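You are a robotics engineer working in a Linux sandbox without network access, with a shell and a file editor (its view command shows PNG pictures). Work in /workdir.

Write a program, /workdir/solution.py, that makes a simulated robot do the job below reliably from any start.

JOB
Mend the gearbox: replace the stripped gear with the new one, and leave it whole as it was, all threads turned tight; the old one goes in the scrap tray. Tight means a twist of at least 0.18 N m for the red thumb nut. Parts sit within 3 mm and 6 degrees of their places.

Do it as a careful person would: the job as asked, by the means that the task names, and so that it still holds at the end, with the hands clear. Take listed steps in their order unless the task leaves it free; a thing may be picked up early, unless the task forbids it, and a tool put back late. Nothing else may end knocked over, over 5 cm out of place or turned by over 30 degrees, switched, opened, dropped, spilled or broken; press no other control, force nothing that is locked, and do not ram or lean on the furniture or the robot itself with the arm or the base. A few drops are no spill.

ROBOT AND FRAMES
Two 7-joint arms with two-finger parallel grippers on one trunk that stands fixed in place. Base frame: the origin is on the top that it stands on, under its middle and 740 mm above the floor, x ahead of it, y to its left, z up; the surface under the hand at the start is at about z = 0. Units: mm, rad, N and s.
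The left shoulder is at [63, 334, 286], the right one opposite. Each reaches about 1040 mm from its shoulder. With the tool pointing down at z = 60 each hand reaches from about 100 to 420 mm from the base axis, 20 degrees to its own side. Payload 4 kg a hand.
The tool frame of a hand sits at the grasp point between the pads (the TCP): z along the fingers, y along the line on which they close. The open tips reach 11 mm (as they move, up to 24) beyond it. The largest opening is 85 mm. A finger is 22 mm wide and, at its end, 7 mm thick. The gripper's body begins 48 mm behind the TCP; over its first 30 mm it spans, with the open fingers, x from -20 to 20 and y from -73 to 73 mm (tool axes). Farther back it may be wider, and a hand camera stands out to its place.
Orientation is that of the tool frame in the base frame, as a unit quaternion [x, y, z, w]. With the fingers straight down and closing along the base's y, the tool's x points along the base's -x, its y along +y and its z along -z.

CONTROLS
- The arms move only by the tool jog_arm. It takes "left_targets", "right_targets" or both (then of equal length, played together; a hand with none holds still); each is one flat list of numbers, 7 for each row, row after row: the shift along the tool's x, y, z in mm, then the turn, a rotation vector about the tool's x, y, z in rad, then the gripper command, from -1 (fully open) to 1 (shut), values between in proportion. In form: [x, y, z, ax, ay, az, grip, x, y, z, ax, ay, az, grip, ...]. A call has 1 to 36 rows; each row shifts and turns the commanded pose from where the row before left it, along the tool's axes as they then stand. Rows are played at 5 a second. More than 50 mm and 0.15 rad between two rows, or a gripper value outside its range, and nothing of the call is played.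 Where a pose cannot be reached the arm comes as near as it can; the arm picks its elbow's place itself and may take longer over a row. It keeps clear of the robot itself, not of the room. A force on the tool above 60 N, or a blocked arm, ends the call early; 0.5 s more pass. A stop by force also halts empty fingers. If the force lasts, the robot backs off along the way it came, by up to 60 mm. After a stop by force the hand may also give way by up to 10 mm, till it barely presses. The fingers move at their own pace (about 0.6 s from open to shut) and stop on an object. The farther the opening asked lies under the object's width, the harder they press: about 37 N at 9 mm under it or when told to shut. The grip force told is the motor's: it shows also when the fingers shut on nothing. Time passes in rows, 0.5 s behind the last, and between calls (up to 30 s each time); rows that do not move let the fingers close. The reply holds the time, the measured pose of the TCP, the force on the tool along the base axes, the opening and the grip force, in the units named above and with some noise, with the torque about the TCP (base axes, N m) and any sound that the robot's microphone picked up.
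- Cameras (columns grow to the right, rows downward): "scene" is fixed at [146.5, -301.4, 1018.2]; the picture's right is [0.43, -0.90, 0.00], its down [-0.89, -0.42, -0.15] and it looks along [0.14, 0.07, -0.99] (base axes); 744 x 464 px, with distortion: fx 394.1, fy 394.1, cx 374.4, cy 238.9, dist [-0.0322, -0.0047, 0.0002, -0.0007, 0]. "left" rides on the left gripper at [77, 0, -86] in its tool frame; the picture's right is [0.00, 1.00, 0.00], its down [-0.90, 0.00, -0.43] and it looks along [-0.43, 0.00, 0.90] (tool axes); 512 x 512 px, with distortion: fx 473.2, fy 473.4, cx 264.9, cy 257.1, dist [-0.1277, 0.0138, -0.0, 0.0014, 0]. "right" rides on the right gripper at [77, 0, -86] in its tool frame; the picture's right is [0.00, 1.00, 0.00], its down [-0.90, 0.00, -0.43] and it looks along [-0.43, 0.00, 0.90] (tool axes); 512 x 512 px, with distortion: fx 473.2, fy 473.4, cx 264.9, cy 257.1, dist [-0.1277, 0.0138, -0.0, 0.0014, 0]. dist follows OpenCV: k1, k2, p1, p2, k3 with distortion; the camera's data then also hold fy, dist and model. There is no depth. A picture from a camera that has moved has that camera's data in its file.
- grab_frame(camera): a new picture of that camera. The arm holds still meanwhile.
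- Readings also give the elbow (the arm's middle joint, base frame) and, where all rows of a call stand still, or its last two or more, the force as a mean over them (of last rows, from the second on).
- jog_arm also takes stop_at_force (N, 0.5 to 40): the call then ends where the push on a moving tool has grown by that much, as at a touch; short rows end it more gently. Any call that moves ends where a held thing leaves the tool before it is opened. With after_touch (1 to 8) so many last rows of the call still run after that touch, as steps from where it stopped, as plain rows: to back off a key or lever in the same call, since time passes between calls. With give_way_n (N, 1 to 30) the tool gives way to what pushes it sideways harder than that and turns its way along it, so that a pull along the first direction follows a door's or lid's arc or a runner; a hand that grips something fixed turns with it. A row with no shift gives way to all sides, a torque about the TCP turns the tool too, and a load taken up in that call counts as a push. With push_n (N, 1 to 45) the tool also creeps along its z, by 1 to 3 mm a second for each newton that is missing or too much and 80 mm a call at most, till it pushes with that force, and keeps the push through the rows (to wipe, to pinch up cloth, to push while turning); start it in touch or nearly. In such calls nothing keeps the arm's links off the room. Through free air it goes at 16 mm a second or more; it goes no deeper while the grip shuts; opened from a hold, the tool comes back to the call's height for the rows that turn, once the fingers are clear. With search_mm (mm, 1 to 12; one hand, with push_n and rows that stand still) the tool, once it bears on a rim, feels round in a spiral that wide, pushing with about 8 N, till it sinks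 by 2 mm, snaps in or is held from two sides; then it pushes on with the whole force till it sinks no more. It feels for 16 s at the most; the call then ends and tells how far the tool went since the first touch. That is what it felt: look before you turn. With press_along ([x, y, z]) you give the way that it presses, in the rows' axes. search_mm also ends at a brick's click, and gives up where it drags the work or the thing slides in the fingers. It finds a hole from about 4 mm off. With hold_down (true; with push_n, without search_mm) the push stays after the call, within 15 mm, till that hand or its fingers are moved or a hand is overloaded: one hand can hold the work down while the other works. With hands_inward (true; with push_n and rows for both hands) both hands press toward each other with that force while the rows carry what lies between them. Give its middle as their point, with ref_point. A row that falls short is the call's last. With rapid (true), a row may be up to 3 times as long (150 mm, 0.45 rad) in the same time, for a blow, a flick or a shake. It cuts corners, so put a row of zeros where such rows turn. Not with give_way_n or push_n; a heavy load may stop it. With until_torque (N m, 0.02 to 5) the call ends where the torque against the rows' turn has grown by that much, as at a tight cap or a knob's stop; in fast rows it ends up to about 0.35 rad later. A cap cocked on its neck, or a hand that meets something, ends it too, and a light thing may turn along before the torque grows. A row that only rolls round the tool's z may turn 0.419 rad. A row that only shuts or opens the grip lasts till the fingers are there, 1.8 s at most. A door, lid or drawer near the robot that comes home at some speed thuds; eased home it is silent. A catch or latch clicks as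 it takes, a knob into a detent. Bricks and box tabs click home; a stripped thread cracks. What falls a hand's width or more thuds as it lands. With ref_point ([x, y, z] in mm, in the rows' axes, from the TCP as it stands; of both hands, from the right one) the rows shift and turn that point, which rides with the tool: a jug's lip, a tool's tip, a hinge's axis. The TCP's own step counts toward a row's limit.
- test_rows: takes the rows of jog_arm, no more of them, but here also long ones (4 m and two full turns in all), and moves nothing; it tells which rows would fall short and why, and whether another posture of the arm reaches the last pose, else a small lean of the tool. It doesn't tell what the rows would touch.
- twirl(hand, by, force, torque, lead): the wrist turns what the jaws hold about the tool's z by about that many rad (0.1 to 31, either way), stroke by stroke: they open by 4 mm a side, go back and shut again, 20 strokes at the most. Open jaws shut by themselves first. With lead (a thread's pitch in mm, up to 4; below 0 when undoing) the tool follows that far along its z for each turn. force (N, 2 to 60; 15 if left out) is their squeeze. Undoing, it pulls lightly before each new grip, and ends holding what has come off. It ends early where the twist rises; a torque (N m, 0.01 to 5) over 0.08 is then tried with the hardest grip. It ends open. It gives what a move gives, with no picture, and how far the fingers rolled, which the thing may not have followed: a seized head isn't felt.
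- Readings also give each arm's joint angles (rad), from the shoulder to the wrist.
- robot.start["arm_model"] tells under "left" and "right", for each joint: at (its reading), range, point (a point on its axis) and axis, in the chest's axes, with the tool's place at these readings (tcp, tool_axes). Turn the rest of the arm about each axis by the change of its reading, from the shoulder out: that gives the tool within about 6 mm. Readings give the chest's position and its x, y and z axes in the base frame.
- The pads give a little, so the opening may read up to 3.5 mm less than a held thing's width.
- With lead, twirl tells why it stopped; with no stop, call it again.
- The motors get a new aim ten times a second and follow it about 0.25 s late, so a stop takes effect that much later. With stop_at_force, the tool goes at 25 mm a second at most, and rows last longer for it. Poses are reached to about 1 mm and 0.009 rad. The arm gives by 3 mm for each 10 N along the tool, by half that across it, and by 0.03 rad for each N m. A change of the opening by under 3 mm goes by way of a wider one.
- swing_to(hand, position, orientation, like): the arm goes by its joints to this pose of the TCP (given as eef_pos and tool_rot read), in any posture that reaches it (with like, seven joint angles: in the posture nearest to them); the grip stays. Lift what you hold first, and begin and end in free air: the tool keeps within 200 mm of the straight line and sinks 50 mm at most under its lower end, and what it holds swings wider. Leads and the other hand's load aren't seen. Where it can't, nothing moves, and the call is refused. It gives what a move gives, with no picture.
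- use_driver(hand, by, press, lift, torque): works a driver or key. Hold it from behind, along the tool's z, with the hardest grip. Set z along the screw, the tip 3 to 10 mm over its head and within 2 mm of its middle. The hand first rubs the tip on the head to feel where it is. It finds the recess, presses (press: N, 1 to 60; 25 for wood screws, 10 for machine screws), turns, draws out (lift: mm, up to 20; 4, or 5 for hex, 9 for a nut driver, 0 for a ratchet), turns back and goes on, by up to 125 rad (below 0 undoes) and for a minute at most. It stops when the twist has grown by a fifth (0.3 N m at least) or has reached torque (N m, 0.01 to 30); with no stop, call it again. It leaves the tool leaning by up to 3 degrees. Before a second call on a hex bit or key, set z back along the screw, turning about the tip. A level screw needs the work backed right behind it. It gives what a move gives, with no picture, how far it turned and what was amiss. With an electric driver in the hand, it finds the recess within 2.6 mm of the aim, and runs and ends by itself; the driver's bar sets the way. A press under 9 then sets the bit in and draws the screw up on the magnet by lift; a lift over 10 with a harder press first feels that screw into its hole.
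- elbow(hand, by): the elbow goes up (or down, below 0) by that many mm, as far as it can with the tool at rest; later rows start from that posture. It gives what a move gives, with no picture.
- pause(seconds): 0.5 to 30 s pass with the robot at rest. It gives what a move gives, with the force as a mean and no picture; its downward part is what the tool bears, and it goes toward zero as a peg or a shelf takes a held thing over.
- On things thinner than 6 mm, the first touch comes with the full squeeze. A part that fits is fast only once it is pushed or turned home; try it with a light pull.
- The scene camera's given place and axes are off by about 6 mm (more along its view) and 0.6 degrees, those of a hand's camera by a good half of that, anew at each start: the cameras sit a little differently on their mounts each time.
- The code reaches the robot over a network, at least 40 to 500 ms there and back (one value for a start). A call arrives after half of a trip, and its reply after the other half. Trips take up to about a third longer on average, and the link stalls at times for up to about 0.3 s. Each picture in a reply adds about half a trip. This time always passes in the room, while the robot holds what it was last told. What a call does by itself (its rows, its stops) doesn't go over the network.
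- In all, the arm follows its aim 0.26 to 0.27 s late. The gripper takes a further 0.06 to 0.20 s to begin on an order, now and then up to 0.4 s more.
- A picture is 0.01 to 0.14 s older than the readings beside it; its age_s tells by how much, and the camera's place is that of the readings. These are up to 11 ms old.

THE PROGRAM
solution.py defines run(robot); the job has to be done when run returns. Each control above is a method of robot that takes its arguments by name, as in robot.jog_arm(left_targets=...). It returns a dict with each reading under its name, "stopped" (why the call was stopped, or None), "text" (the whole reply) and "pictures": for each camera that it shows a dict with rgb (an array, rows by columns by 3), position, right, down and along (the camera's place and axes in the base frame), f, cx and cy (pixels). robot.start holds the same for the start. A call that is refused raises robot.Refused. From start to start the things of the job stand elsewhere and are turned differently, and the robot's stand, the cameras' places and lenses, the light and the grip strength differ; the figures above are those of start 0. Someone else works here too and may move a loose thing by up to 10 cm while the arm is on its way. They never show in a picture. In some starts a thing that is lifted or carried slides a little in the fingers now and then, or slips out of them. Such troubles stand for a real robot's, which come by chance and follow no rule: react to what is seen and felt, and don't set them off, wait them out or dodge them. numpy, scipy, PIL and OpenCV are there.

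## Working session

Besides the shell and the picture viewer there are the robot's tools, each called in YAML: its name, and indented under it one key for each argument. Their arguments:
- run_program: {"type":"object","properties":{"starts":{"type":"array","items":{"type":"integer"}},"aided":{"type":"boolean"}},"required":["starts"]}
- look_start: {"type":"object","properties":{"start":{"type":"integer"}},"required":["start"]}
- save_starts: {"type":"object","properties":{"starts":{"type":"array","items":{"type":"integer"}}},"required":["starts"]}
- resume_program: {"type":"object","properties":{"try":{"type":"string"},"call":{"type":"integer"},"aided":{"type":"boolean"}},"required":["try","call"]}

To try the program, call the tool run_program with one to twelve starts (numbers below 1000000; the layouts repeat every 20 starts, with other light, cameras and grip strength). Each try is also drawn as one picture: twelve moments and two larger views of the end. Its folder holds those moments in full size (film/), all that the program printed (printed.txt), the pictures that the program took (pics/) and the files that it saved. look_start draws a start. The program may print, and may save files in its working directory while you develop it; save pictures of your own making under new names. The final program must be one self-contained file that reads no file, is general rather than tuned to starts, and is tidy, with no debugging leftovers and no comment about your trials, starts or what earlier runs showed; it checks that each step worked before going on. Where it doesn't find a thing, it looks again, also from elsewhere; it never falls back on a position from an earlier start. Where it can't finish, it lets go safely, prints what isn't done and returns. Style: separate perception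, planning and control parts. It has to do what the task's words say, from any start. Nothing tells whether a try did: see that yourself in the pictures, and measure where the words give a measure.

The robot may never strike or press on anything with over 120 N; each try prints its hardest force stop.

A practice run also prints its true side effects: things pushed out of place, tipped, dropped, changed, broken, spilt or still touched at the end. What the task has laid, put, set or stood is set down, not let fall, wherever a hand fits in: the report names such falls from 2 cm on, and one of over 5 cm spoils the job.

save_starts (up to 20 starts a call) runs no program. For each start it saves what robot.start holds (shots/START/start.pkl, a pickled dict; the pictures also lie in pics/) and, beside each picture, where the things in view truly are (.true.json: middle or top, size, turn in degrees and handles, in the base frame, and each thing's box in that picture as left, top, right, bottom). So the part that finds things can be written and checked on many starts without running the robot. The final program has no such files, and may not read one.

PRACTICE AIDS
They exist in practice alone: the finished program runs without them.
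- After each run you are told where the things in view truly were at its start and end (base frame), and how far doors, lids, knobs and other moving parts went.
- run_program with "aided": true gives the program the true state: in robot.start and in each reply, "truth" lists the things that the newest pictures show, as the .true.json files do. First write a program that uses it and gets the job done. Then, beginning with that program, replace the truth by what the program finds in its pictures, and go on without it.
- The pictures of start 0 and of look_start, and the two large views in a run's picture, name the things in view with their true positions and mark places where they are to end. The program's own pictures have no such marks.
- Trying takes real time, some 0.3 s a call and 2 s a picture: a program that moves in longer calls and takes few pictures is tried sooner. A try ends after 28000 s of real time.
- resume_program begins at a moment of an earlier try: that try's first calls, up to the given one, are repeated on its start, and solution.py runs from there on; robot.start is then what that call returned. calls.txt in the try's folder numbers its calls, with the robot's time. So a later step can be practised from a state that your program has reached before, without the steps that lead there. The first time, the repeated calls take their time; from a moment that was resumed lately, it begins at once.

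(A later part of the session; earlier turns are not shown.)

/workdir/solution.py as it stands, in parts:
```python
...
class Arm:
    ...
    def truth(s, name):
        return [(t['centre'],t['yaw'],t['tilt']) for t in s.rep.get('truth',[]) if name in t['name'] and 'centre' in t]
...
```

```bash
mkdir -p /workdir/src; cd /workdir; cat > src/00_model.py <<'EOF'
"""Mends the gearbox: takes it apart, scraps the stripped gear, and builds it up with the new one.

The file has five parts: models of the things, perception, planning, control, and the job itself.
Units are mm, rad and N. A *stance* is a pose of a hand as (x, y, z, heading, lean): the heading is
the direction of the tool's x (the camera's side), the lean a turn about the line the fingers close on.
A part's pose is a 4 x 4 matrix whose origin is the middle of its underside and whose z is its axis.
"""
from dataclasses import dataclass
from itertools import combinations, permutations

import cv2
import numpy as np
from scipy.optimize import least_squares
from scipy.spatial.transform import Rotation

TURN = 2 * np.pi
UP = np.array([0.0, 0.0, 1.0])


class Stuck(Exception):
    """The job cannot go on."""


# ======================================================================================================
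# Geometry and models
# ======================================================================================================

def wrap(angle, period=TURN):
    return (angle + period / 2) % period - period / 2


def direction(angle):
    return np.stack([np.cos(angle), np.sin(angle)], axis=-1)


def bearing(vector):
    return np.arctan2(vector[1], vector[0])


def rigid(position=(0, 0, 0), rotvec=(0, 0, 0)):
    pose = np.eye(4)
    pose[:3, :3] = Rotation.from_rotvec(rotvec).as_matrix()
    pose[:3, 3] = position
    return pose


def upright(x, y, z=0.0, yaw=0.0):
    return rigid((x, y, z), (0, 0, yaw))


def yaw_of(pose):
    return bearing(pose[:2, 0])


def carried(pose, points):
    """The points, given in the pose's own axes, in the axes that the pose is given in."""
    return np.asarray(points, float) @ pose[:3, :3].T + pose[:3, 3]


def tool_frame(stance):
    x, y, z, heading, lean = stance
    c, s, cl, sl = np.cos(heading), np.sin(heading), np.cos(lean), np.sin(lean)
    return np.array([[c * cl, s, c * sl, x], [s * cl, -c, s * sl, y], [sl, 0, -cl, z], [0, 0, 0, 1]])


def stance_with(point_in_tool, point, heading, lean):
    """The stance that brings a point that rides with the tool to a point of the room."""
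    offset = carried(tool_frame((0, 0, 0, heading, lean)), point_in_tool)
    return np.array([*(np.asarray(point) - offset), heading, lean])


def at_height(stance, z):
    return np.array([*stance[:2], z, *stance[3:]])


def raised(stance, by):
    return at_height(stance, stance[2] + by)


def between(start, end, shift, turn):
    """Stances on the straight way to end, start left out, at most shift and turn apart."""
    way = np.asarray(end) - start
    count = int(np.ceil(max(np.linalg.norm(way[:3]) / shift, np.linalg.norm(way[3:]) / turn, 1e-6)))
    return [start + way * (i + 1) / count for i in range(count)]


OPEN = 85.0
HAND_CAMERA = np.array([77.0, 0.0, -86.0])


def finger_reach(opening):
    """How far the fingertips reach beyond the TCP; they swing on links of 56.7 mm."""
    return np.sqrt(56.7 ** 2 - (opening / 2 - 5.5) ** 2) - 32


def hand_spheres(opening):
    """The hand and wrist as spheres (x, y, z, radius) in the tool frame."""
    tip, inner = finger_reach(opening), opening / 2
    spheres = [(0, y, -66, 18) for y in (-20, 0, 20)] + [(0, 0, z, 44) for z in range(-120, -330, -40)]
    spheres += [(-42, 0, -103, 22), (82, 0, -99, 21), (55, 0, -115, 12), (62, -28, -150, 20), (62, 28, -150, 20)]
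    for side in (-1, 1):
        for back in range(2, 43, 5):
            for across in (2, 5 if back < 8 else 12):
                spheres += [(x, side * (inner + across), tip - back, 2) for x in (-9, -3, 3, 9)]
        for x in (-7, 7):
            spheres += [(x, side * (inner + 20), tip - 50, 10), (x, side * (inner / 2 + 39), tip - 70, 12),
                        (x, side * 57, -72, 15)]
    return np.array(spheres, float)


@dataclass(frozen=True)
class Kind:
    name: str
    colour: str
    tiers: tuple            # stacked cylinders (radius, bottom, top)
    grip_width: float
    grip_height: float      # of the fingertips over the underside
    teeth: int = 0          # of the wheel
    pinion: bool = False    # a pinion stands on the wheel, and the fingers take that

    @property
    def radius(self):
        return max(tier[0] for tier in self.tiers)

    @property
    def height(self):
        return self.tiers[-1][2]


NUT = Kind("thumb nut", "red", ((8, 0, 4), (13, 4, 18)), 25.5, 5.0)
COVER = Kind("cover", "black", ((11, 5, 29),), 22.0, 12.0)
LONG_SLEEVE = Kind("long sleeve", "steel", ((7.5, 0, 25),), 15.0, 11.0)
SHORT_SLEEVE = Kind("short sleeve", "brass", ((7.5, 0, 14),), 15.0, 3.0)
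ORANGE_GEAR = Kind("orange gear", "orange", ((28, 0, 9), (12, 9, 23), (8, 23, 42)), 16.0, 26.0, 26)
GREEN_GEAR = Kind("green gear", "green", ((26, 0, 9), (14, 9, 20)), 27.5, 11.5, 24, True)
NEW_GEAR = Kind("new gear", "white", ((28, 0, 9), (14, 9, 20)), 27.5, 11.5, 26, True)
OLD_GEAR = Kind("stripped gear", "tan", ((28, 0, 9), (14, 9, 20)), 27.5, 11.5, 26, True)
PINION_TEETH = 12

# The gearbox's frame lies on the table under the cover's middle; its x points to the single stud.
STUDS = np.array([(-92.0, -32.0), (-92.0, 32.0), (92.0, 0.0)])
NUT_SEAT = 72.0
NUT_TOPS = np.column_stack([STUDS, np.full(3, NUT_SEAT + NUT.height)])
EOF
cat > src/30_control.py <<'EOF'


# ======================================================================================================
# Control
# ======================================================================================================

class Hand:
    """One arm: keeps track of the pose it was told, and plays stances as rows."""

    ROWS_PER_CALL = 36
    SHIFT, TURN_STEP, ROLL_STEP = 45.0, 0.14, 0.41

    def __init__(self, robot, side):
        self.robot, self.side = robot, side
        self.arm = Arm(robot.start["arm_model"][side], robot.start["chest position"])
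        self.opening = OPEN
        self.load = None
        self._read(robot.start)
        self._take_up(0.0)

    def _read(self, reply):
        def reading(name):
            return np.array(reply[f"{self.side}_{name}"], float)

        self.pose = rigid(reading("eef_pos"), Rotation.from_quat(reading("tool_rot")).as_rotvec())
        self.force = reading("mean force" if f"{self.side}_mean force" in reply else "ft_force")
        self.moment = reading("moment")
        self.width = float(reading("gripper_width"))
        self.joints = reading("joint angles")
        self.elbow = reading("elbow")

    def _take_up(self, lean):
        """Goes on from the measured pose, after the arm has stopped short of what it was told."""
        self.aim = self.pose.copy()
        measured_lean = np.arctan2(self.pose[2, 0], -self.pose[2, 2])
        heading = self.arm.unwound(self.pose[:2, 3], bearing(self.pose[:2, 1]) + TURN / 4, self.joints)
        self.stance = np.array([*self.pose[:3, 3], heading, lean if abs(measured_lean - lean) < 0.02 else measured_lean])

    @staticmethod
    def _rows(aim, steps, fast_roll):
        """The rows for steps (stance, opening), rounded as the robot rounds them, and the aim after each."""
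        rows, aims = [], []
        for stance, opening in steps:
            step = np.linalg.inv(aim) @ tool_frame(stance)
            shift = step[:3, 3].round(1)
            turn = Rotation.from_matrix(step[:3, :3]).as_rotvec().round(3)
            if fast_roll and abs(turn[2]) > 0.145:
                turn[:2] = 0
            aim = aim @ rigid(shift, turn)
            rows += [*shift.tolist(), *turn.tolist(), round(1 - 2 * float(opening) / OPEN, 3)]
            aims.append(aim)
        return rows, aims

    def play(self, steps, **stop):
        """Plays steps (stance, opening). Tells whether all were played, with no stop and none falling short."""
        if np.abs(self.aim[:3, :3] - tool_frame(self.stance)[:3, :3]).max() > 0.002:
            steps = [(self.stance, self.opening)] + steps
        for first in range(0, len(steps), self.ROWS_PER_CALL):
            part = steps[first:first + self.ROWS_PER_CALL]
            rows, aims = self._rows(self.aim, part, fast_roll=True)
            reply = self.robot.jog_arm(**{f"{self.side}_targets": rows}, **stop)
            self._read(reply)
            misses = [self._miss(aim) for aim in aims]
            last = int(np.argmin(misses)) if reply["stopped"] else len(part) - 1
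            self.aim, self.stance, self.opening = aims[last], np.array(part[last][0]), part[last][1]
            self.stopped = reply["stopped"]
            if self.stopped and "row's line" in self.stopped:
                self._stay_on_line(aims[-1][:3, 3] - aims[0][:3, 3])
            elif self.stopped or misses[last] > 1:
                self._take_up(self.stance[4])
            if self.stopped or misses[last] > 1:
                return False
        return True

    def _miss(self, aim):
        """How far the hand is from an aim, where 1 is more than its give and play can account for."""
        off = np.linalg.inv(aim) @ self.pose
        return np.hypot(np.linalg.norm(off[:3, 3]) / 7, Rotation.from_matrix(off[:3, :3]).magnitude() / 0.06)

    def _stay_on_line(self, way):
        way = way / max(np.linalg.norm(way), 1e-9)
        shift = way * (way @ (self.pose[:3, 3] - self.aim[:3, 3]))
        self.aim[:3, 3] += shift
        self.stance[:3] += shift

    def steps(self, path, shift=SHIFT, start=None, opening=None):
        start = self.stance if start is None else start
        stances = []
        for end in path:
            level = start[4] == 0 and end[4] == 0
            stances += between(start, end, shift, self.ROLL_STEP if level else self.TURN_STEP)
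            start = end
        return [(stance, self.opening if opening is None else opening) for stance in stances]

    def move(self, *path, shift=SHIFT, opening=None, rest=0, **stop):
        steps = self.steps(path, shift, opening=opening)
        return self.play(steps + steps[-1:] * rest, **stop)

    def set_opening(self, opening):
        self.play([(self.stance, opening)])

    def feel(self):
        """The force on the tool at rest, as a mean."""
        self.play([(self.stance, self.opening)] * 3)
        return self.force

    def can_follow(self, path):
        """Asks the robot whether the arm can follow the stances from where it is."""
        start, steps = self.stance, []
        for end in path:
            steps += [(stance, self.opening) for stance in between(start, end, 1000, 0.9)]
            start = end
        rows, _ = self._rows(self.aim, steps[:self.ROWS_PER_CALL], fast_roll=False)
        try:
            self.verdict = self.robot.test_rows(**{f"{self.side}_targets": rows})["text"]
        except self.robot.Refused:
            return False
        return "every row is in reach" in self.verdict

    def lift_elbow(self):
        self._read(self.robot.elbow(hand=self.side, by=300))
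        self._take_up(self.stance[4])

    def picture(self):
        return self.robot.grab_frame(camera=self.side)["pictures"][self.side]
EOF
cat > src/20_planning.py <<'EOF'


# ======================================================================================================
# Planning
# ======================================================================================================

class Arm:
    """What an arm can reach, judged by the distance from its shoulder to its wrist."""

    def __init__(self, model, chest):
        points = np.array(model["point"]) + chest
        self.shoulder = np.array([*points[0, :2], points[1, 2]])
        self.upper = np.linalg.norm(points[3] - points[1])
        self.fore = np.linalg.norm(points[5] - points[3])
        self.tool = np.linalg.norm(points[5] - chest - model["tcp"])
        self.nearest, self.farthest = sorted(
            np.sqrt(self.upper ** 2 + self.fore ** 2 + 2 * self.upper * self.fore * np.cos(model["range"][3])))
        self.roll_sign = np.sign(np.array(model["axis"][6]) @ np.array(model["tool_axes"][2])) * -1

    def azimuth(self, point):
        return bearing(np.asarray(point[:2]) - self.shoulder[:2])

    def unwound(self, point, heading, joints=None):
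        """The heading, give or take whole turns, that the wrist has with these joint angles, or else
        the one nearest to the middle of its range."""
        middle = self.azimuth(point) + (0 if joints is None else self.roll_sign * joints[6])
        return middle + wrap(heading - middle)

    def polar(self, azimuth, radius, z, roll=0.0):
        return np.array([*(self.shoulder[:2] + radius * direction(azimuth)), z, azimuth + roll, 0.0])

    def wrist(self, stance):
        return carried(tool_frame(stance), (0, 0, -self.tool))

    def margin(self, stance):
        """How far the wrist is from the limits of its reach; below 0 beyond them."""
        distance = np.linalg.norm(self.wrist(stance) - self.shoulder)
        return min(distance - self.nearest, self.farthest - distance)
EOF
python3 - <<'EOF'
import pickle,numpy as np
s=pickle.load(open('/workdir/shots/0/start.pkl','rb'))
exec(open('/workdir/src/00_model.py').read()+open('/workdir/src/20_planning.py').read())
for k in ('left','right'):
    a=Arm(s['arm_model'][k],s['chest position']); print(vars(a), s['arm_model'][k]['tool_axes'])
    print(a.unwound(s[k+'_eef_pos'],np.pi,s[k+'_joint angles'])-a.azimuth(s[k+'_eef_pos']), s[k+'_joint angles'][6])
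print([finger_reach(w) for w in (85,56,26,15,0)])
EOF
cat > dev/survey_exp.py <<'EOF'

import pickle, time
np.set_printoptions(precision=2, suppress=True, linewidth=200)
def run(robot):
    log=open('log.txt','w'); pics=[]; T0=time.time()
    def say(*a): print(*a,file=log,flush=True)
    hands={s:Hand(robot,s) for s in ('left','right')}; truth={}
    def note(rep):
        for t in rep['truth']:
            if 'centre' in t: truth.setdefault(t['name'],t)
    note(robot.start)
    def snap(h,tag):
        cam='scene' if h is None else h.side
        rep=robot.grab_frame(camera=cam); p=dict(rep['pictures'][cam]); note(rep)
        p['rgb']=cv2.imencode('.png',p['rgb'])[1]
        pics.append(dict(tag=tag,cam=cam,pic=p,tool=None if h is None else h.pose,width=None if h is None else h.width,truth=rep['truth']))
    for h in hands.values():
        a=h.arm; az=a.azimuth(h.stance); rad=np.clip(np.linalg.norm(h.stance[:2]-a.shoulder[:2]),330,420)
        sg=np.sign(h.stance[3]-az)
        for r in sg*np.linspace(2.5,-2.5,6):
            ok=h.move(a.polar(az,rad,340,r),rest=1); snap(h,'pano'); say(h.side,'pano',r,ok,h.joints,h.elbow,h.pose[:3,3]-h.stance[:3])
        h.move(a.polar(az,rad,340,0)); h.lift_elbow(); say(h.joints,h.elbow)
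    c=truth['clear gearbox cover']; box=upright(*c['centre'][:2],0,np.radians(c['yaw'])); tops=carried(box,NUT_TOPS)
    main=min(hands.values(),key=lambda h:abs(np.linalg.norm(h.arm.shoulder[:2]-box[:2,3])-520)); other=[h for h in hands.values() if h is not main][0]
    sg=np.sign(other.arm.shoulder[1]); az0=other.arm.azimuth(other.stance)
    az1=sg*1.1; ok=other.move(*[other.arm.polar(az0+(az1-az0)*f,420+(0 if sg>0 else 130*f),340) for f in np.linspace(0.1,1,8)]); say('park',ok,other.joints,other.elbow)
    snap(None,'scene')
    h=main; a=h.arm
    def view(target,heading,dist,lean):
        return stance_with(HAND_CAMERA+dist*np.array([-0.33,0,0.944]),target,a.unwound(target,heading),lean)
    az=a.azimuth(box[:3,3]); mid=carried(box,(0,0,80))
    views=[view(mid,az+r,d,l) for r,d,l in [(-2.3,300,0),(-1.4,290,.25),(-.5,300,0),(0,280,-.25),(.5,290,0),(1.4,280,.25),(2.3,300,0)]]
    for t in tops[::-1]:
        views+=[view(t,az+r,150,0) for r in (1.7,0,-1.5)]
    for v in views:
        if a.margin(v)<10: say('skip',v); continue
        t0=time.time(); ok=h.can_follow([v]); t1=time.time()-t0
        if not ok: say('no',v,h.verdict[:200]); continue
        ok=h.move(v,rest=1); snap(h,'calib'); say('view',v,ok,'%.1f'%t1,h.joints,h.elbow,h.pose[:3,3]-h.stance[:3])
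    base=h.stance.copy()
    for k in range(2):
        robot.jog_arm(**{h.side+'_targets':[0,0,-0.04,0,0,0.0004,-1]*36}); h.feel(); say('drift',h.pose[:3,3]-h.stance[:3],yaw_of(h.pose)-h.stance[3])
    for name in ('new gear','scrap tray'):
        if name not in truth: say('not seen',name); continue
        g=np.array(truth[name]['centre']); s=''
        for lean in (0,.15,-.15,.3,-.3):
            s+='\n lean %.2f '%lean
            for r in np.linspace(-2.6,2.6,9):
                st=stance_with((0,0,19),(g[0],g[1],17),a.azimuth(g)+r,lean)
                s+='-' if a.margin(st)<5 else 'Y' if h.can_follow([at_height(h.stance,170),at_height(st,150),st]) else 'n'
        say(name,g,s); say(h.verdict[:300])
    pickle.dump(dict(pics=pics,truth=truth,main=main.side),open('pics.pkl','wb')); say('real',time.time()-T0)
EOF
cat src/00_model.py src/20_planning.py src/30_control.py dev/survey_exp.py > solution.py
```

```text
{'shoulder': array([ 59.9, 330.1, 285.8]), 'upper': np.float64(420.7398840138643), 'fore': np.float64(314.51006343199896), 'tool': np.float64(309.50008077543373), 'nearest': np.float64(243.20051629776472), 'farthest': np.float64(735.1402816457287), 'roll_sign': np.float64(-1.0)} [[-1.0, -0.0003, 0.0], [-0.0003, 1.0, 0.0001], [0.0, 0.0001, -1.0]]
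-2.3325729209253887 2.222
{'shoulder': array([  59.9, -329.9,  285.8]), 'upper': np.float64(420.7793721179783), 'fore': np.float64(314.38532090414145), 'tool': np.float64(309.50016155084637), 'nearest': np.float64(243.24250771813692), 'farthest': np.float64(735.0550477165666), 'roll_sign': np.float64(1.0)} [[-1.0, -0.0005, -0.0009], [-0.0004, 1.0, -0.0007], [0.0009, -0.0007, -1.0]]
-2.6270830805080276 -2.423
[np.float64(10.96382199013491), np.float64(20.04459626128346), np.float64(24.201779331263175), np.float64(24.664715652688137), np.float64(24.432614683354878)]
```

```bash
cd /workdir; ls -la . src dev data runs 2>/dev/null | head -120; wc -l src/* dev/*.py solution.py
```

```text
.:
total 52
drwxr-xr-x  9 agent agent  4096 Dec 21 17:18 .
drwxr-xr-x 22 root  root   4096 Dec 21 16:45 ..
drwxr-xr-x  7 agent agent  4096 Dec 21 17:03 data
drwxr-xr-x  2 agent agent  4096 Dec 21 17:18 dev
drwxr-xr-x  2 agent agent  4096 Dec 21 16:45 pics
drwxr-xr-x 14 agent agent  4096 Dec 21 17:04 runs
drwxr-xr-x 22 agent agent  4096 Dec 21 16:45 shots
-rw-r--r--  1 agent agent 16103 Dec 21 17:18 solution.py
drwxr-xr-x  2 agent agent  4096 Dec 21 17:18 src
drwxr-xr-x  3 agent agent  4096 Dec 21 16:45 start0

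data:
total 28
drwxr-xr-x 7 agent agent 4096 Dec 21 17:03 .
drwxr-xr-x 9 agent agent 4096 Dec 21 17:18 ..
drwxr-xr-x 2 agent agent 4096 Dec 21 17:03 008_start17
drwxr-xr-x 2 agent agent 4096 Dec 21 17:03 008_start18
drwxr-xr-x 2 agent agent 4096 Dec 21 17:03 008_start19
drwxr-xr-x 2 agent agent 4096 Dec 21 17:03 008_start2
drwxr-xr-x 2 agent agent 4096 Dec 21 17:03 008_start8

dev:
total 11628
drwxr-xr-x 2 agent agent    4096 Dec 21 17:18 .
drwxr-xr-x 9 agent agent    4096 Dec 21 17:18 ..
-rw-r--r-- 1 agent agent 2237824 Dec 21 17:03 a.png
-rw-r--r-- 1 agent agent 2985172 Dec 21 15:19 all0.png
-rw-r--r-- 1 agent agent 3055381 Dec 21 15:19 all1.png
-rw-r--r-- 1 agent agent 3592587 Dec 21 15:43 b.png
-rwxr-xr-x 1 agent agent     191 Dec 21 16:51 keep.sh
-rw-r--r-- 1 agent agent    2506 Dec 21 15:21 lib0.py
-rw-r--r-- 1 agent agent    3600 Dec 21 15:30 lib1.py
-rw-r--r-- 1 agent agent     502 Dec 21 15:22 sheet.py
-rw-r--r-- 1 agent agent    3275 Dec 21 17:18 survey_exp.py

runs:
total 56
drwxr-xr-x 14 agent agent 4096 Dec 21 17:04 .
drwxr-xr-x  9 agent agent 4096 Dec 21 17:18 ..
drwxr-xr-x  2 agent agent 4096 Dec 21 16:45 002_start7
drwxr-xr-x  2 agent agent 4096 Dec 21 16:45 003_start7
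drwxr-xr-x  2 agent agent 4096 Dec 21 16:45 005_start17
drwxr-xr-x  2 agent agent 4096 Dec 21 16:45 006_start17
drwxr-xr-x  2 agent agent 4096 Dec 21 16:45 007_start17
drwxr-xr-x  2 agent agent 4096 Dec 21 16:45 007_start18
drwxr-xr-x  4 agent agent 4096 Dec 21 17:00 008_start17
drwxr-xr-x  4 agent agent 4096 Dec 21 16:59 008_start18
drwxr-xr-x  4 agent agent 4096 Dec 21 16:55 008_start19
drwxr-xr-x  4 agent agent 4096 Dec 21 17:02 008_start2
drwxr-xr-x  4 agent agent 4096 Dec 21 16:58 008_start8
drwxr-xr-x  4 agent agent 4096 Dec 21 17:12 009_start17

src:
total 28
drwxr-xr-x 2 agent agent 4096 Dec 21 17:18 .
drwxr-xr-x 9 agent agent 4096 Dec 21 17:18 ..
-rw-r--r-- 1 agent agent 5256 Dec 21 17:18 00_model.py
-rw-r--r-- 1 agent agent 1872 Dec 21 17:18 20_planning.py
-rw-r--r-- 1 agent agent 5700 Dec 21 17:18 30_control.py
  143 src/00_model.py
   38 src/20_planning.py
  125 src/30_control.py
   45 dev/lib0.py
   66 dev/lib1.py
   10 dev/sheet.py
   52 dev/survey_exp.py
  358 solution.py
  837 total
```

```bash
cd /workdir; cat solution.py
```

```text
"""Mends the gearbox: takes it apart, scraps the stripped gear, and builds it up with the new one.

The file has five parts: models of the things, perception, planning, control, and the job itself.
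Units are mm, rad and N. A *stance* is a pose of a hand as (x, y, z, heading, lean): the heading is
the direction of the tool's x (the camera's side), the lean a turn about the line the fingers close on.
A part's pose is a 4 x 4 matrix whose origin is the middle of its underside and whose z is its axis.
"""
from dataclasses import dataclass
from itertools import combinations, permutations

import cv2
import numpy as np
from scipy.optimize import least_squares
from scipy.spatial.transform import Rotation

TURN = 2 * np.pi
UP = np.array([0.0, 0.0, 1.0])


class Stuck(Exception):
    """The job cannot go on."""


# ======================================================================================================
# Geometry and models
# ======================================================================================================

def wrap(angle, period=TURN):
    return (angle + period / 2) % period - period / 2


def direction(angle):
    return np.stack([np.cos(angle), np.sin(angle)], axis=-1)


def bearing(vector):
    return np.arctan2(vector[1], vector[0])


def rigid(position=(0, 0, 0), rotvec=(0, 0, 0)):
    pose = np.eye(4)
    pose[:3, :3] = Rotation.from_rotvec(rotvec).as_matrix()
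    pose[:3, 3] = position
    return pose


def upright(x, y, z=0.0, yaw=0.0):
    return rigid((x, y, z), (0, 0, yaw))


def yaw_of(pose):
    return bearing(pose[:2, 0])


def carried(pose, points):
    """The points, given in the pose's own axes, in the axes that the pose is given in."""
    return np.asarray(points, float) @ pose[:3, :3].T + pose[:3, 3]


def tool_frame(stance):
    x, y, z, heading, lean = stance
    c, s, cl, sl = np.cos(heading), np.sin(heading), np.cos(lean), np.sin(lean)
    return np.array([[c * cl, s, c * sl, x], [s * cl, -c, s * sl, y], [sl, 0, -cl, z], [0, 0, 0, 1]])


def stance_with(point_in_tool, point, heading, lean):
    """The stance that brings a point that rides with the tool to a point of the room."""
    offset = carried(tool_frame((0, 0, 0, heading, lean)), point_in_tool)
    return np.array([*(np.asarray(point) - offset), heading, lean])


def at_height(stance, z):
    return np.array([*stance[:2], z, *stance[3:]])


def raised(stance, by):
    return at_height(stance, stance[2] + by)


def between(start, end, shift, turn):
    """Stances on the straight way to end, start left out, at most shift and turn apart."""
    way = np.asarray(end) - start
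    count = int(np.ceil(max(np.linalg.norm(way[:3]) / shift, np.linalg.norm(way[3:]) / turn, 1e-6)))
    return [start + way * (i + 1) / count for i in range(count)]


OPEN = 85.0
HAND_CAMERA = np.array([77.0, 0.0, -86.0])


def finger_reach(opening):
    """How far the fingertips reach beyond the TCP; they swing on links of 56.7 mm."""
    return np.sqrt(56.7 ** 2 - (opening / 2 - 5.5) ** 2) - 32


def hand_spheres(opening):
    """The hand and wrist as spheres (x, y, z, radius) in the tool frame."""
    tip, inner = finger_reach(opening), opening / 2
    spheres = [(0, y, -66, 18) for y in (-20, 0, 20)] + [(0, 0, z, 44) for z in range(-120, -330, -40)]
    spheres += [(-42, 0, -103, 22), (82, 0, -99, 21), (55, 0, -115, 12), (62, -28, -150, 20), (62, 28, -150, 20)]
    for side in (-1, 1):
        for back in range(2, 43, 5):
            for across in (2, 5 if back < 8 else 12):
                spheres += [(x, side * (inner + across), tip - back, 2) for x in (-9, -3, 3, 9)]
        for x in (-7, 7):
            spheres += [(x, side * (inner + 20), tip - 50, 10), (x, side * (inner / 2 + 39), tip - 70, 12),
                        (x, side * 57, -72, 15)]
    return np.array(spheres, float)


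@dataclass(frozen=True)
class Kind:
    name: str
    colour: str
    tiers: tuple            # stacked cylinders (radius, bottom, top)
    grip_width: float
    grip_height: float      # of the fingertips over the underside
    teeth: int = 0          # of the wheel
    pinion: bool = False    # a pinion stands on the wheel, and the fingers take that

    @property
    def radius(self):
        return max(tier[0] for tier in self.tiers)

    @property
    def height(self):
        return self.tiers[-1][2]


NUT = Kind("thumb nut", "red", ((8, 0, 4), (13, 4, 18)), 25.5, 5.0)
COVER = Kind("cover", "black", ((11, 5, 29),), 22.0, 12.0)
LONG_SLEEVE = Kind("long sleeve", "steel", ((7.5, 0, 25),), 15.0, 11.0)
SHORT_SLEEVE = Kind("short sleeve", "brass", ((7.5, 0, 14),), 15.0, 3.0)
ORANGE_GEAR = Kind("orange gear", "orange", ((28, 0, 9), (12, 9, 23), (8, 23, 42)), 16.0, 26.0, 26)
GREEN_GEAR = Kind("green gear", "green", ((26, 0, 9), (14, 9, 20)), 27.5, 11.5, 24, True)
NEW_GEAR = Kind("new gear", "white", ((28, 0, 9), (14, 9, 20)), 27.5, 11.5, 26, True)
OLD_GEAR = Kind("stripped gear", "tan", ((28, 0, 9), (14, 9, 20)), 27.5, 11.5, 26, True)
PINION_TEETH = 12

# The gearbox's frame lies on the table under the cover's middle; its x points to the single stud.
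STUDS = np.array([(-92.0, -32.0), (-92.0, 32.0), (92.0, 0.0)])
NUT_SEAT = 72.0
NUT_TOPS = np.column_stack([STUDS, np.full(3, NUT_SEAT + NUT.height)])


# ======================================================================================================
# Planning
# ======================================================================================================

class Arm:
    """What an arm can reach, judged by the distance from its shoulder to its wrist."""

    def __init__(self, model, chest):
        points = np.array(model["point"]) + chest
        self.shoulder = np.array([*points[0, :2], points[1, 2]])
        self.upper = np.linalg.norm(points[3] - points[1])
        self.fore = np.linalg.norm(points[5] - points[3])
        self.tool = np.linalg.norm(points[5] - chest - model["tcp"])
        self.nearest, self.farthest = sorted(
            np.sqrt(self.upper ** 2 + self.fore ** 2 + 2 * self.upper * self.fore * np.cos(model["range"][3])))
        self.roll_sign = np.sign(np.array(model["axis"][6]) @ np.array(model["tool_axes"][2])) * -1

    def azimuth(self, point):
        return bearing(np.asarray(point[:2]) - self.shoulder[:2])

    def unwound(self, point, heading, joints=None):
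        """The heading, give or take whole turns, that the wrist has with these joint angles, or else
        the one nearest to the middle of its range."""
        middle = self.azimuth(point) + (0 if joints is None else self.roll_sign * joints[6])
        return middle + wrap(heading - middle)

    def polar(self, azimuth, radius, z, roll=0.0):
        return np.array([*(self.shoulder[:2] + radius * direction(azimuth)), z, azimuth + roll, 0.0])

    def wrist(self, stance):
        return carried(tool_frame(stance), (0, 0, -self.tool))

    def margin(self, stance):
        """How far the wrist is from the limits of its reach; below 0 beyond them."""
        distance = np.linalg.norm(self.wrist(stance) - self.shoulder)
        return min(distance - self.nearest, self.farthest - distance)


# ======================================================================================================
# Control
# ======================================================================================================

class Hand:
    """One arm: keeps track of the pose it was told, and plays stances as rows."""

    ROWS_PER_CALL = 36
    SHIFT, TURN_STEP, ROLL_STEP = 45.0, 0.14, 0.41

    def __init__(self, robot, side):
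        self.robot, self.side = robot, side
        self.arm = Arm(robot.start["arm_model"][side], robot.start["chest position"])
        self.opening = OPEN
        self.load = None
        self._read(robot.start)
        self._take_up(0.0)

    def _read(self, reply):
        def reading(name):
            return np.array(reply[f"{self.side}_{name}"], float)

        self.pose = rigid(reading("eef_pos"), Rotation.from_quat(reading("tool_rot")).as_rotvec())
        self.force = reading("mean force" if f"{self.side}_mean force" in reply else "ft_force")
        self.moment = reading("moment")
        self.width = float(reading("gripper_width"))
        self.joints = reading("joint angles")
        self.elbow = reading("elbow")

    def _take_up(self, lean):
        """Goes on from the measured pose, after the arm has stopped short of what it was told."""
        self.aim = self.pose.copy()
        measured_lean = np.arctan2(self.pose[2, 0], -self.pose[2, 2])
        heading = self.arm.unwound(self.pose[:2, 3], bearing(self.pose[:2, 1]) + TURN / 4, self.joints)
        self.stance = np.array([*self.pose[:3, 3], heading, lean if abs(measured_lean - lean) < 0.02 else measured_lean])

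    @staticmethod
    def _rows(aim, steps, fast_roll):
        """The rows for steps (stance, opening), rounded as the robot rounds them, and the aim after each."""
        rows, aims = [], []
        for stance, opening in steps:
            step = np.linalg.inv(aim) @ tool_frame(stance)
            shift = step[:3, 3].round(1)
            turn = Rotation.from_matrix(step[:3, :3]).as_rotvec().round(3)
            if fast_roll and abs(turn[2]) > 0.145:
                turn[:2] = 0
            aim = aim @ rigid(shift, turn)
            rows += [*shift.tolist(), *turn.tolist(), round(1 - 2 * float(opening) / OPEN, 3)]
            aims.append(aim)
        return rows, aims

    def play(self, steps, **stop):
        """Plays steps (stance, opening). Tells whether all were played, with no stop and none falling short."""
        if np.abs(self.aim[:3, :3] - tool_frame(self.stance)[:3, :3]).max() > 0.002:
            steps = [(self.stance, self.opening)] + steps
        for first in range(0, len(steps), self.ROWS_PER_CALL):
            part = steps[first:first + self.ROWS_PER_CALL]
            rows, aims = self._rows(self.aim, part, fast_roll=True)
            reply = self.robot.jog_arm(**{f"{self.side}_targets": rows}, **stop)
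            self._read(reply)
            misses = [self._miss(aim) for aim in aims]
            last = int(np.argmin(misses)) if reply["stopped"] else len(part) - 1
            self.aim, self.stance, self.opening = aims[last], np.array(part[last][0]), part[last][1]
            self.stopped = reply["stopped"]
            if self.stopped and "row's line" in self.stopped:
                self._stay_on_line(aims[-1][:3, 3] - aims[0][:3, 3])
            elif self.stopped or misses[last] > 1:
                self._take_up(self.stance[4])
            if self.stopped or misses[last] > 1:
                return False
        return True

    def _miss(self, aim):
        """How far the hand is from an aim, where 1 is more than its give and play can account for."""
        off = np.linalg.inv(aim) @ self.pose
        return np.hypot(np.linalg.norm(off[:3, 3]) / 7, Rotation.from_matrix(off[:3, :3]).magnitude() / 0.06)

    def _stay_on_line(self, way):
        way = way / max(np.linalg.norm(way), 1e-9)
        shift = way * (way @ (self.pose[:3, 3] - self.aim[:3, 3]))
        self.aim[:3, 3] += shift
        self.stance[:3] += shift

    def steps(self, path, shift=SHIFT, start=None, opening=None):
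        start = self.stance if start is None else start
        stances = []
        for end in path:
            level = start[4] == 0 and end[4] == 0
            stances += between(start, end, shift, self.ROLL_STEP if level else self.TURN_STEP)
            start = end
        return [(stance, self.opening if opening is None else opening) for stance in stances]

    def move(self, *path, shift=SHIFT, opening=None, rest=0, **stop):
        steps = self.steps(path, shift, opening=opening)
        return self.play(steps + steps[-1:] * rest, **stop)

    def set_opening(self, opening):
        self.play([(self.stance, opening)])

    def feel(self):
        """The force on the tool at rest, as a mean."""
        self.play([(self.stance, self.opening)] * 3)
        return self.force

    def can_follow(self, path):
        """Asks the robot whether the arm can follow the stances from where it is."""
        start, steps = self.stance, []
        for end in path:
            steps += [(stance, self.opening) for stance in between(start, end, 1000, 0.9)]
            start = end
        rows, _ = self._rows(self.aim, steps[:self.ROWS_PER_CALL], fast_roll=False)
        try:
            self.verdict = self.robot.test_rows(**{f"{self.side}_targets": rows})["text"]
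        except self.robot.Refused:
            return False
        return "every row is in reach" in self.verdict

    def lift_elbow(self):
        self._read(self.robot.elbow(hand=self.side, by=300))
        self._take_up(self.stance[4])

    def picture(self):
        return self.robot.grab_frame(camera=self.side)["pictures"][self.side]

import pickle, time
np.set_printoptions(precision=2, suppress=True, linewidth=200)
def run(robot):
    log=open('log.txt','w'); pics=[]; T0=time.time()
    def say(*a): print(*a,file=log,flush=True)
    hands={s:Hand(robot,s) for s in ('left','right')}; truth={}
    def note(rep):
        for t in rep['truth']:
            if 'centre' in t: truth.setdefault(t['name'],t)
    note(robot.start)
    def snap(h,tag):
        cam='scene' if h is None else h.side
        rep=robot.grab_frame(camera=cam); p=dict(rep['pictures'][cam]); note(rep)
        p['rgb']=cv2.imencode('.png',p['rgb'])[1]
        pics.append(dict(tag=tag,cam=cam,pic=p,tool=None if h is None else h.pose,width=None if h is None else h.width,truth=rep['truth']))
    for h in hands.values():
        a=h.arm; az=a.azimuth(h.stance); rad=np.clip(np.linalg.norm(h.stance[:2]-a.shoulder[:2]),330,420)
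        sg=np.sign(h.stance[3]-az)
        for r in sg*np.linspace(2.5,-2.5,6):
            ok=h.move(a.polar(az,rad,340,r),rest=1); snap(h,'pano'); say(h.side,'pano',r,ok,h.joints,h.elbow,h.pose[:3,3]-h.stance[:3])
        h.move(a.polar(az,rad,340,0)); h.lift_elbow(); say(h.joints,h.elbow)
    c=truth['clear gearbox cover']; box=upright(*c['centre'][:2],0,np.radians(c['yaw'])); tops=carried(box,NUT_TOPS)
    main=min(hands.values(),key=lambda h:abs(np.linalg.norm(h.arm.shoulder[:2]-box[:2,3])-520)); other=[h for h in hands.values() if h is not main][0]
    sg=np.sign(other.arm.shoulder[1]); az0=other.arm.azimuth(other.stance)
    az1=sg*1.1; ok=other.move(*[other.arm.polar(az0+(az1-az0)*f,420+(0 if sg>0 else 130*f),340) for f in np.linspace(0.1,1,8)]); say('park',ok,other.joints,other.elbow)
    snap(None,'scene')
    h=main; a=h.arm
    def view(target,heading,dist,lean):
        return stance_with(HAND_CAMERA+dist*np.array([-0.33,0,0.944]),target,a.unwound(target,heading),lean)
    az=a.azimuth(box[:3,3]); mid=carried(box,(0,0,80))
    views=[view(mid,az+r,d,l) for r,d,l in [(-2.3,300,0),(-1.4,290,.25),(-.5,300,0),(0,280,-.25),(.5,290,0),(1.4,280,.25),(2.3,300,0)]]
    for t in tops[::-1]:
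        views+=[view(t,az+r,150,0) for r in (1.7,0,-1.5)]
    for v in views:
        if a.margin(v)<10: say('skip',v); continue
        t0=time.time(); ok=h.can_follow([v]); t1=time.time()-t0
        if not ok: say('no',v,h.verdict[:200]); continue
        ok=h.move(v,rest=1); snap(h,'calib'); say('view',v,ok,'%.1f'%t1,h.joints,h.elbow,h.pose[:3,3]-h.stance[:3])
    base=h.stance.copy()
    for k in range(2):
        robot.jog_arm(**{h.side+'_targets':[0,0,-0.04,0,0,0.0004,-1]*36}); h.feel(); say('drift',h.pose[:3,3]-h.stance[:3],yaw_of(h.pose)-h.stance[3])
    for name in ('new gear','scrap tray'):
        if name not in truth: say('not seen',name); continue
        g=np.array(truth[name]['centre']); s=''
        for lean in (0,.15,-.15,.3,-.3):
            s+='\n lean %.2f '%lean
            for r in np.linspace(-2.6,2.6,9):
                st=stance_with((0,0,19),(g[0],g[1],17),a.azimuth(g)+r,lean)
                s+='-' if a.margin(st)<5 else 'Y' if h.can_follow([at_height(h.stance,170),at_height(st,150),st]) else 'n'
        say(name,g,s); say(h.verdict[:300])
    pickle.dump(dict(pics=pics,truth=truth,main=main.side),open('pics.pkl','wb')); say('real',time.time()-T0)
```

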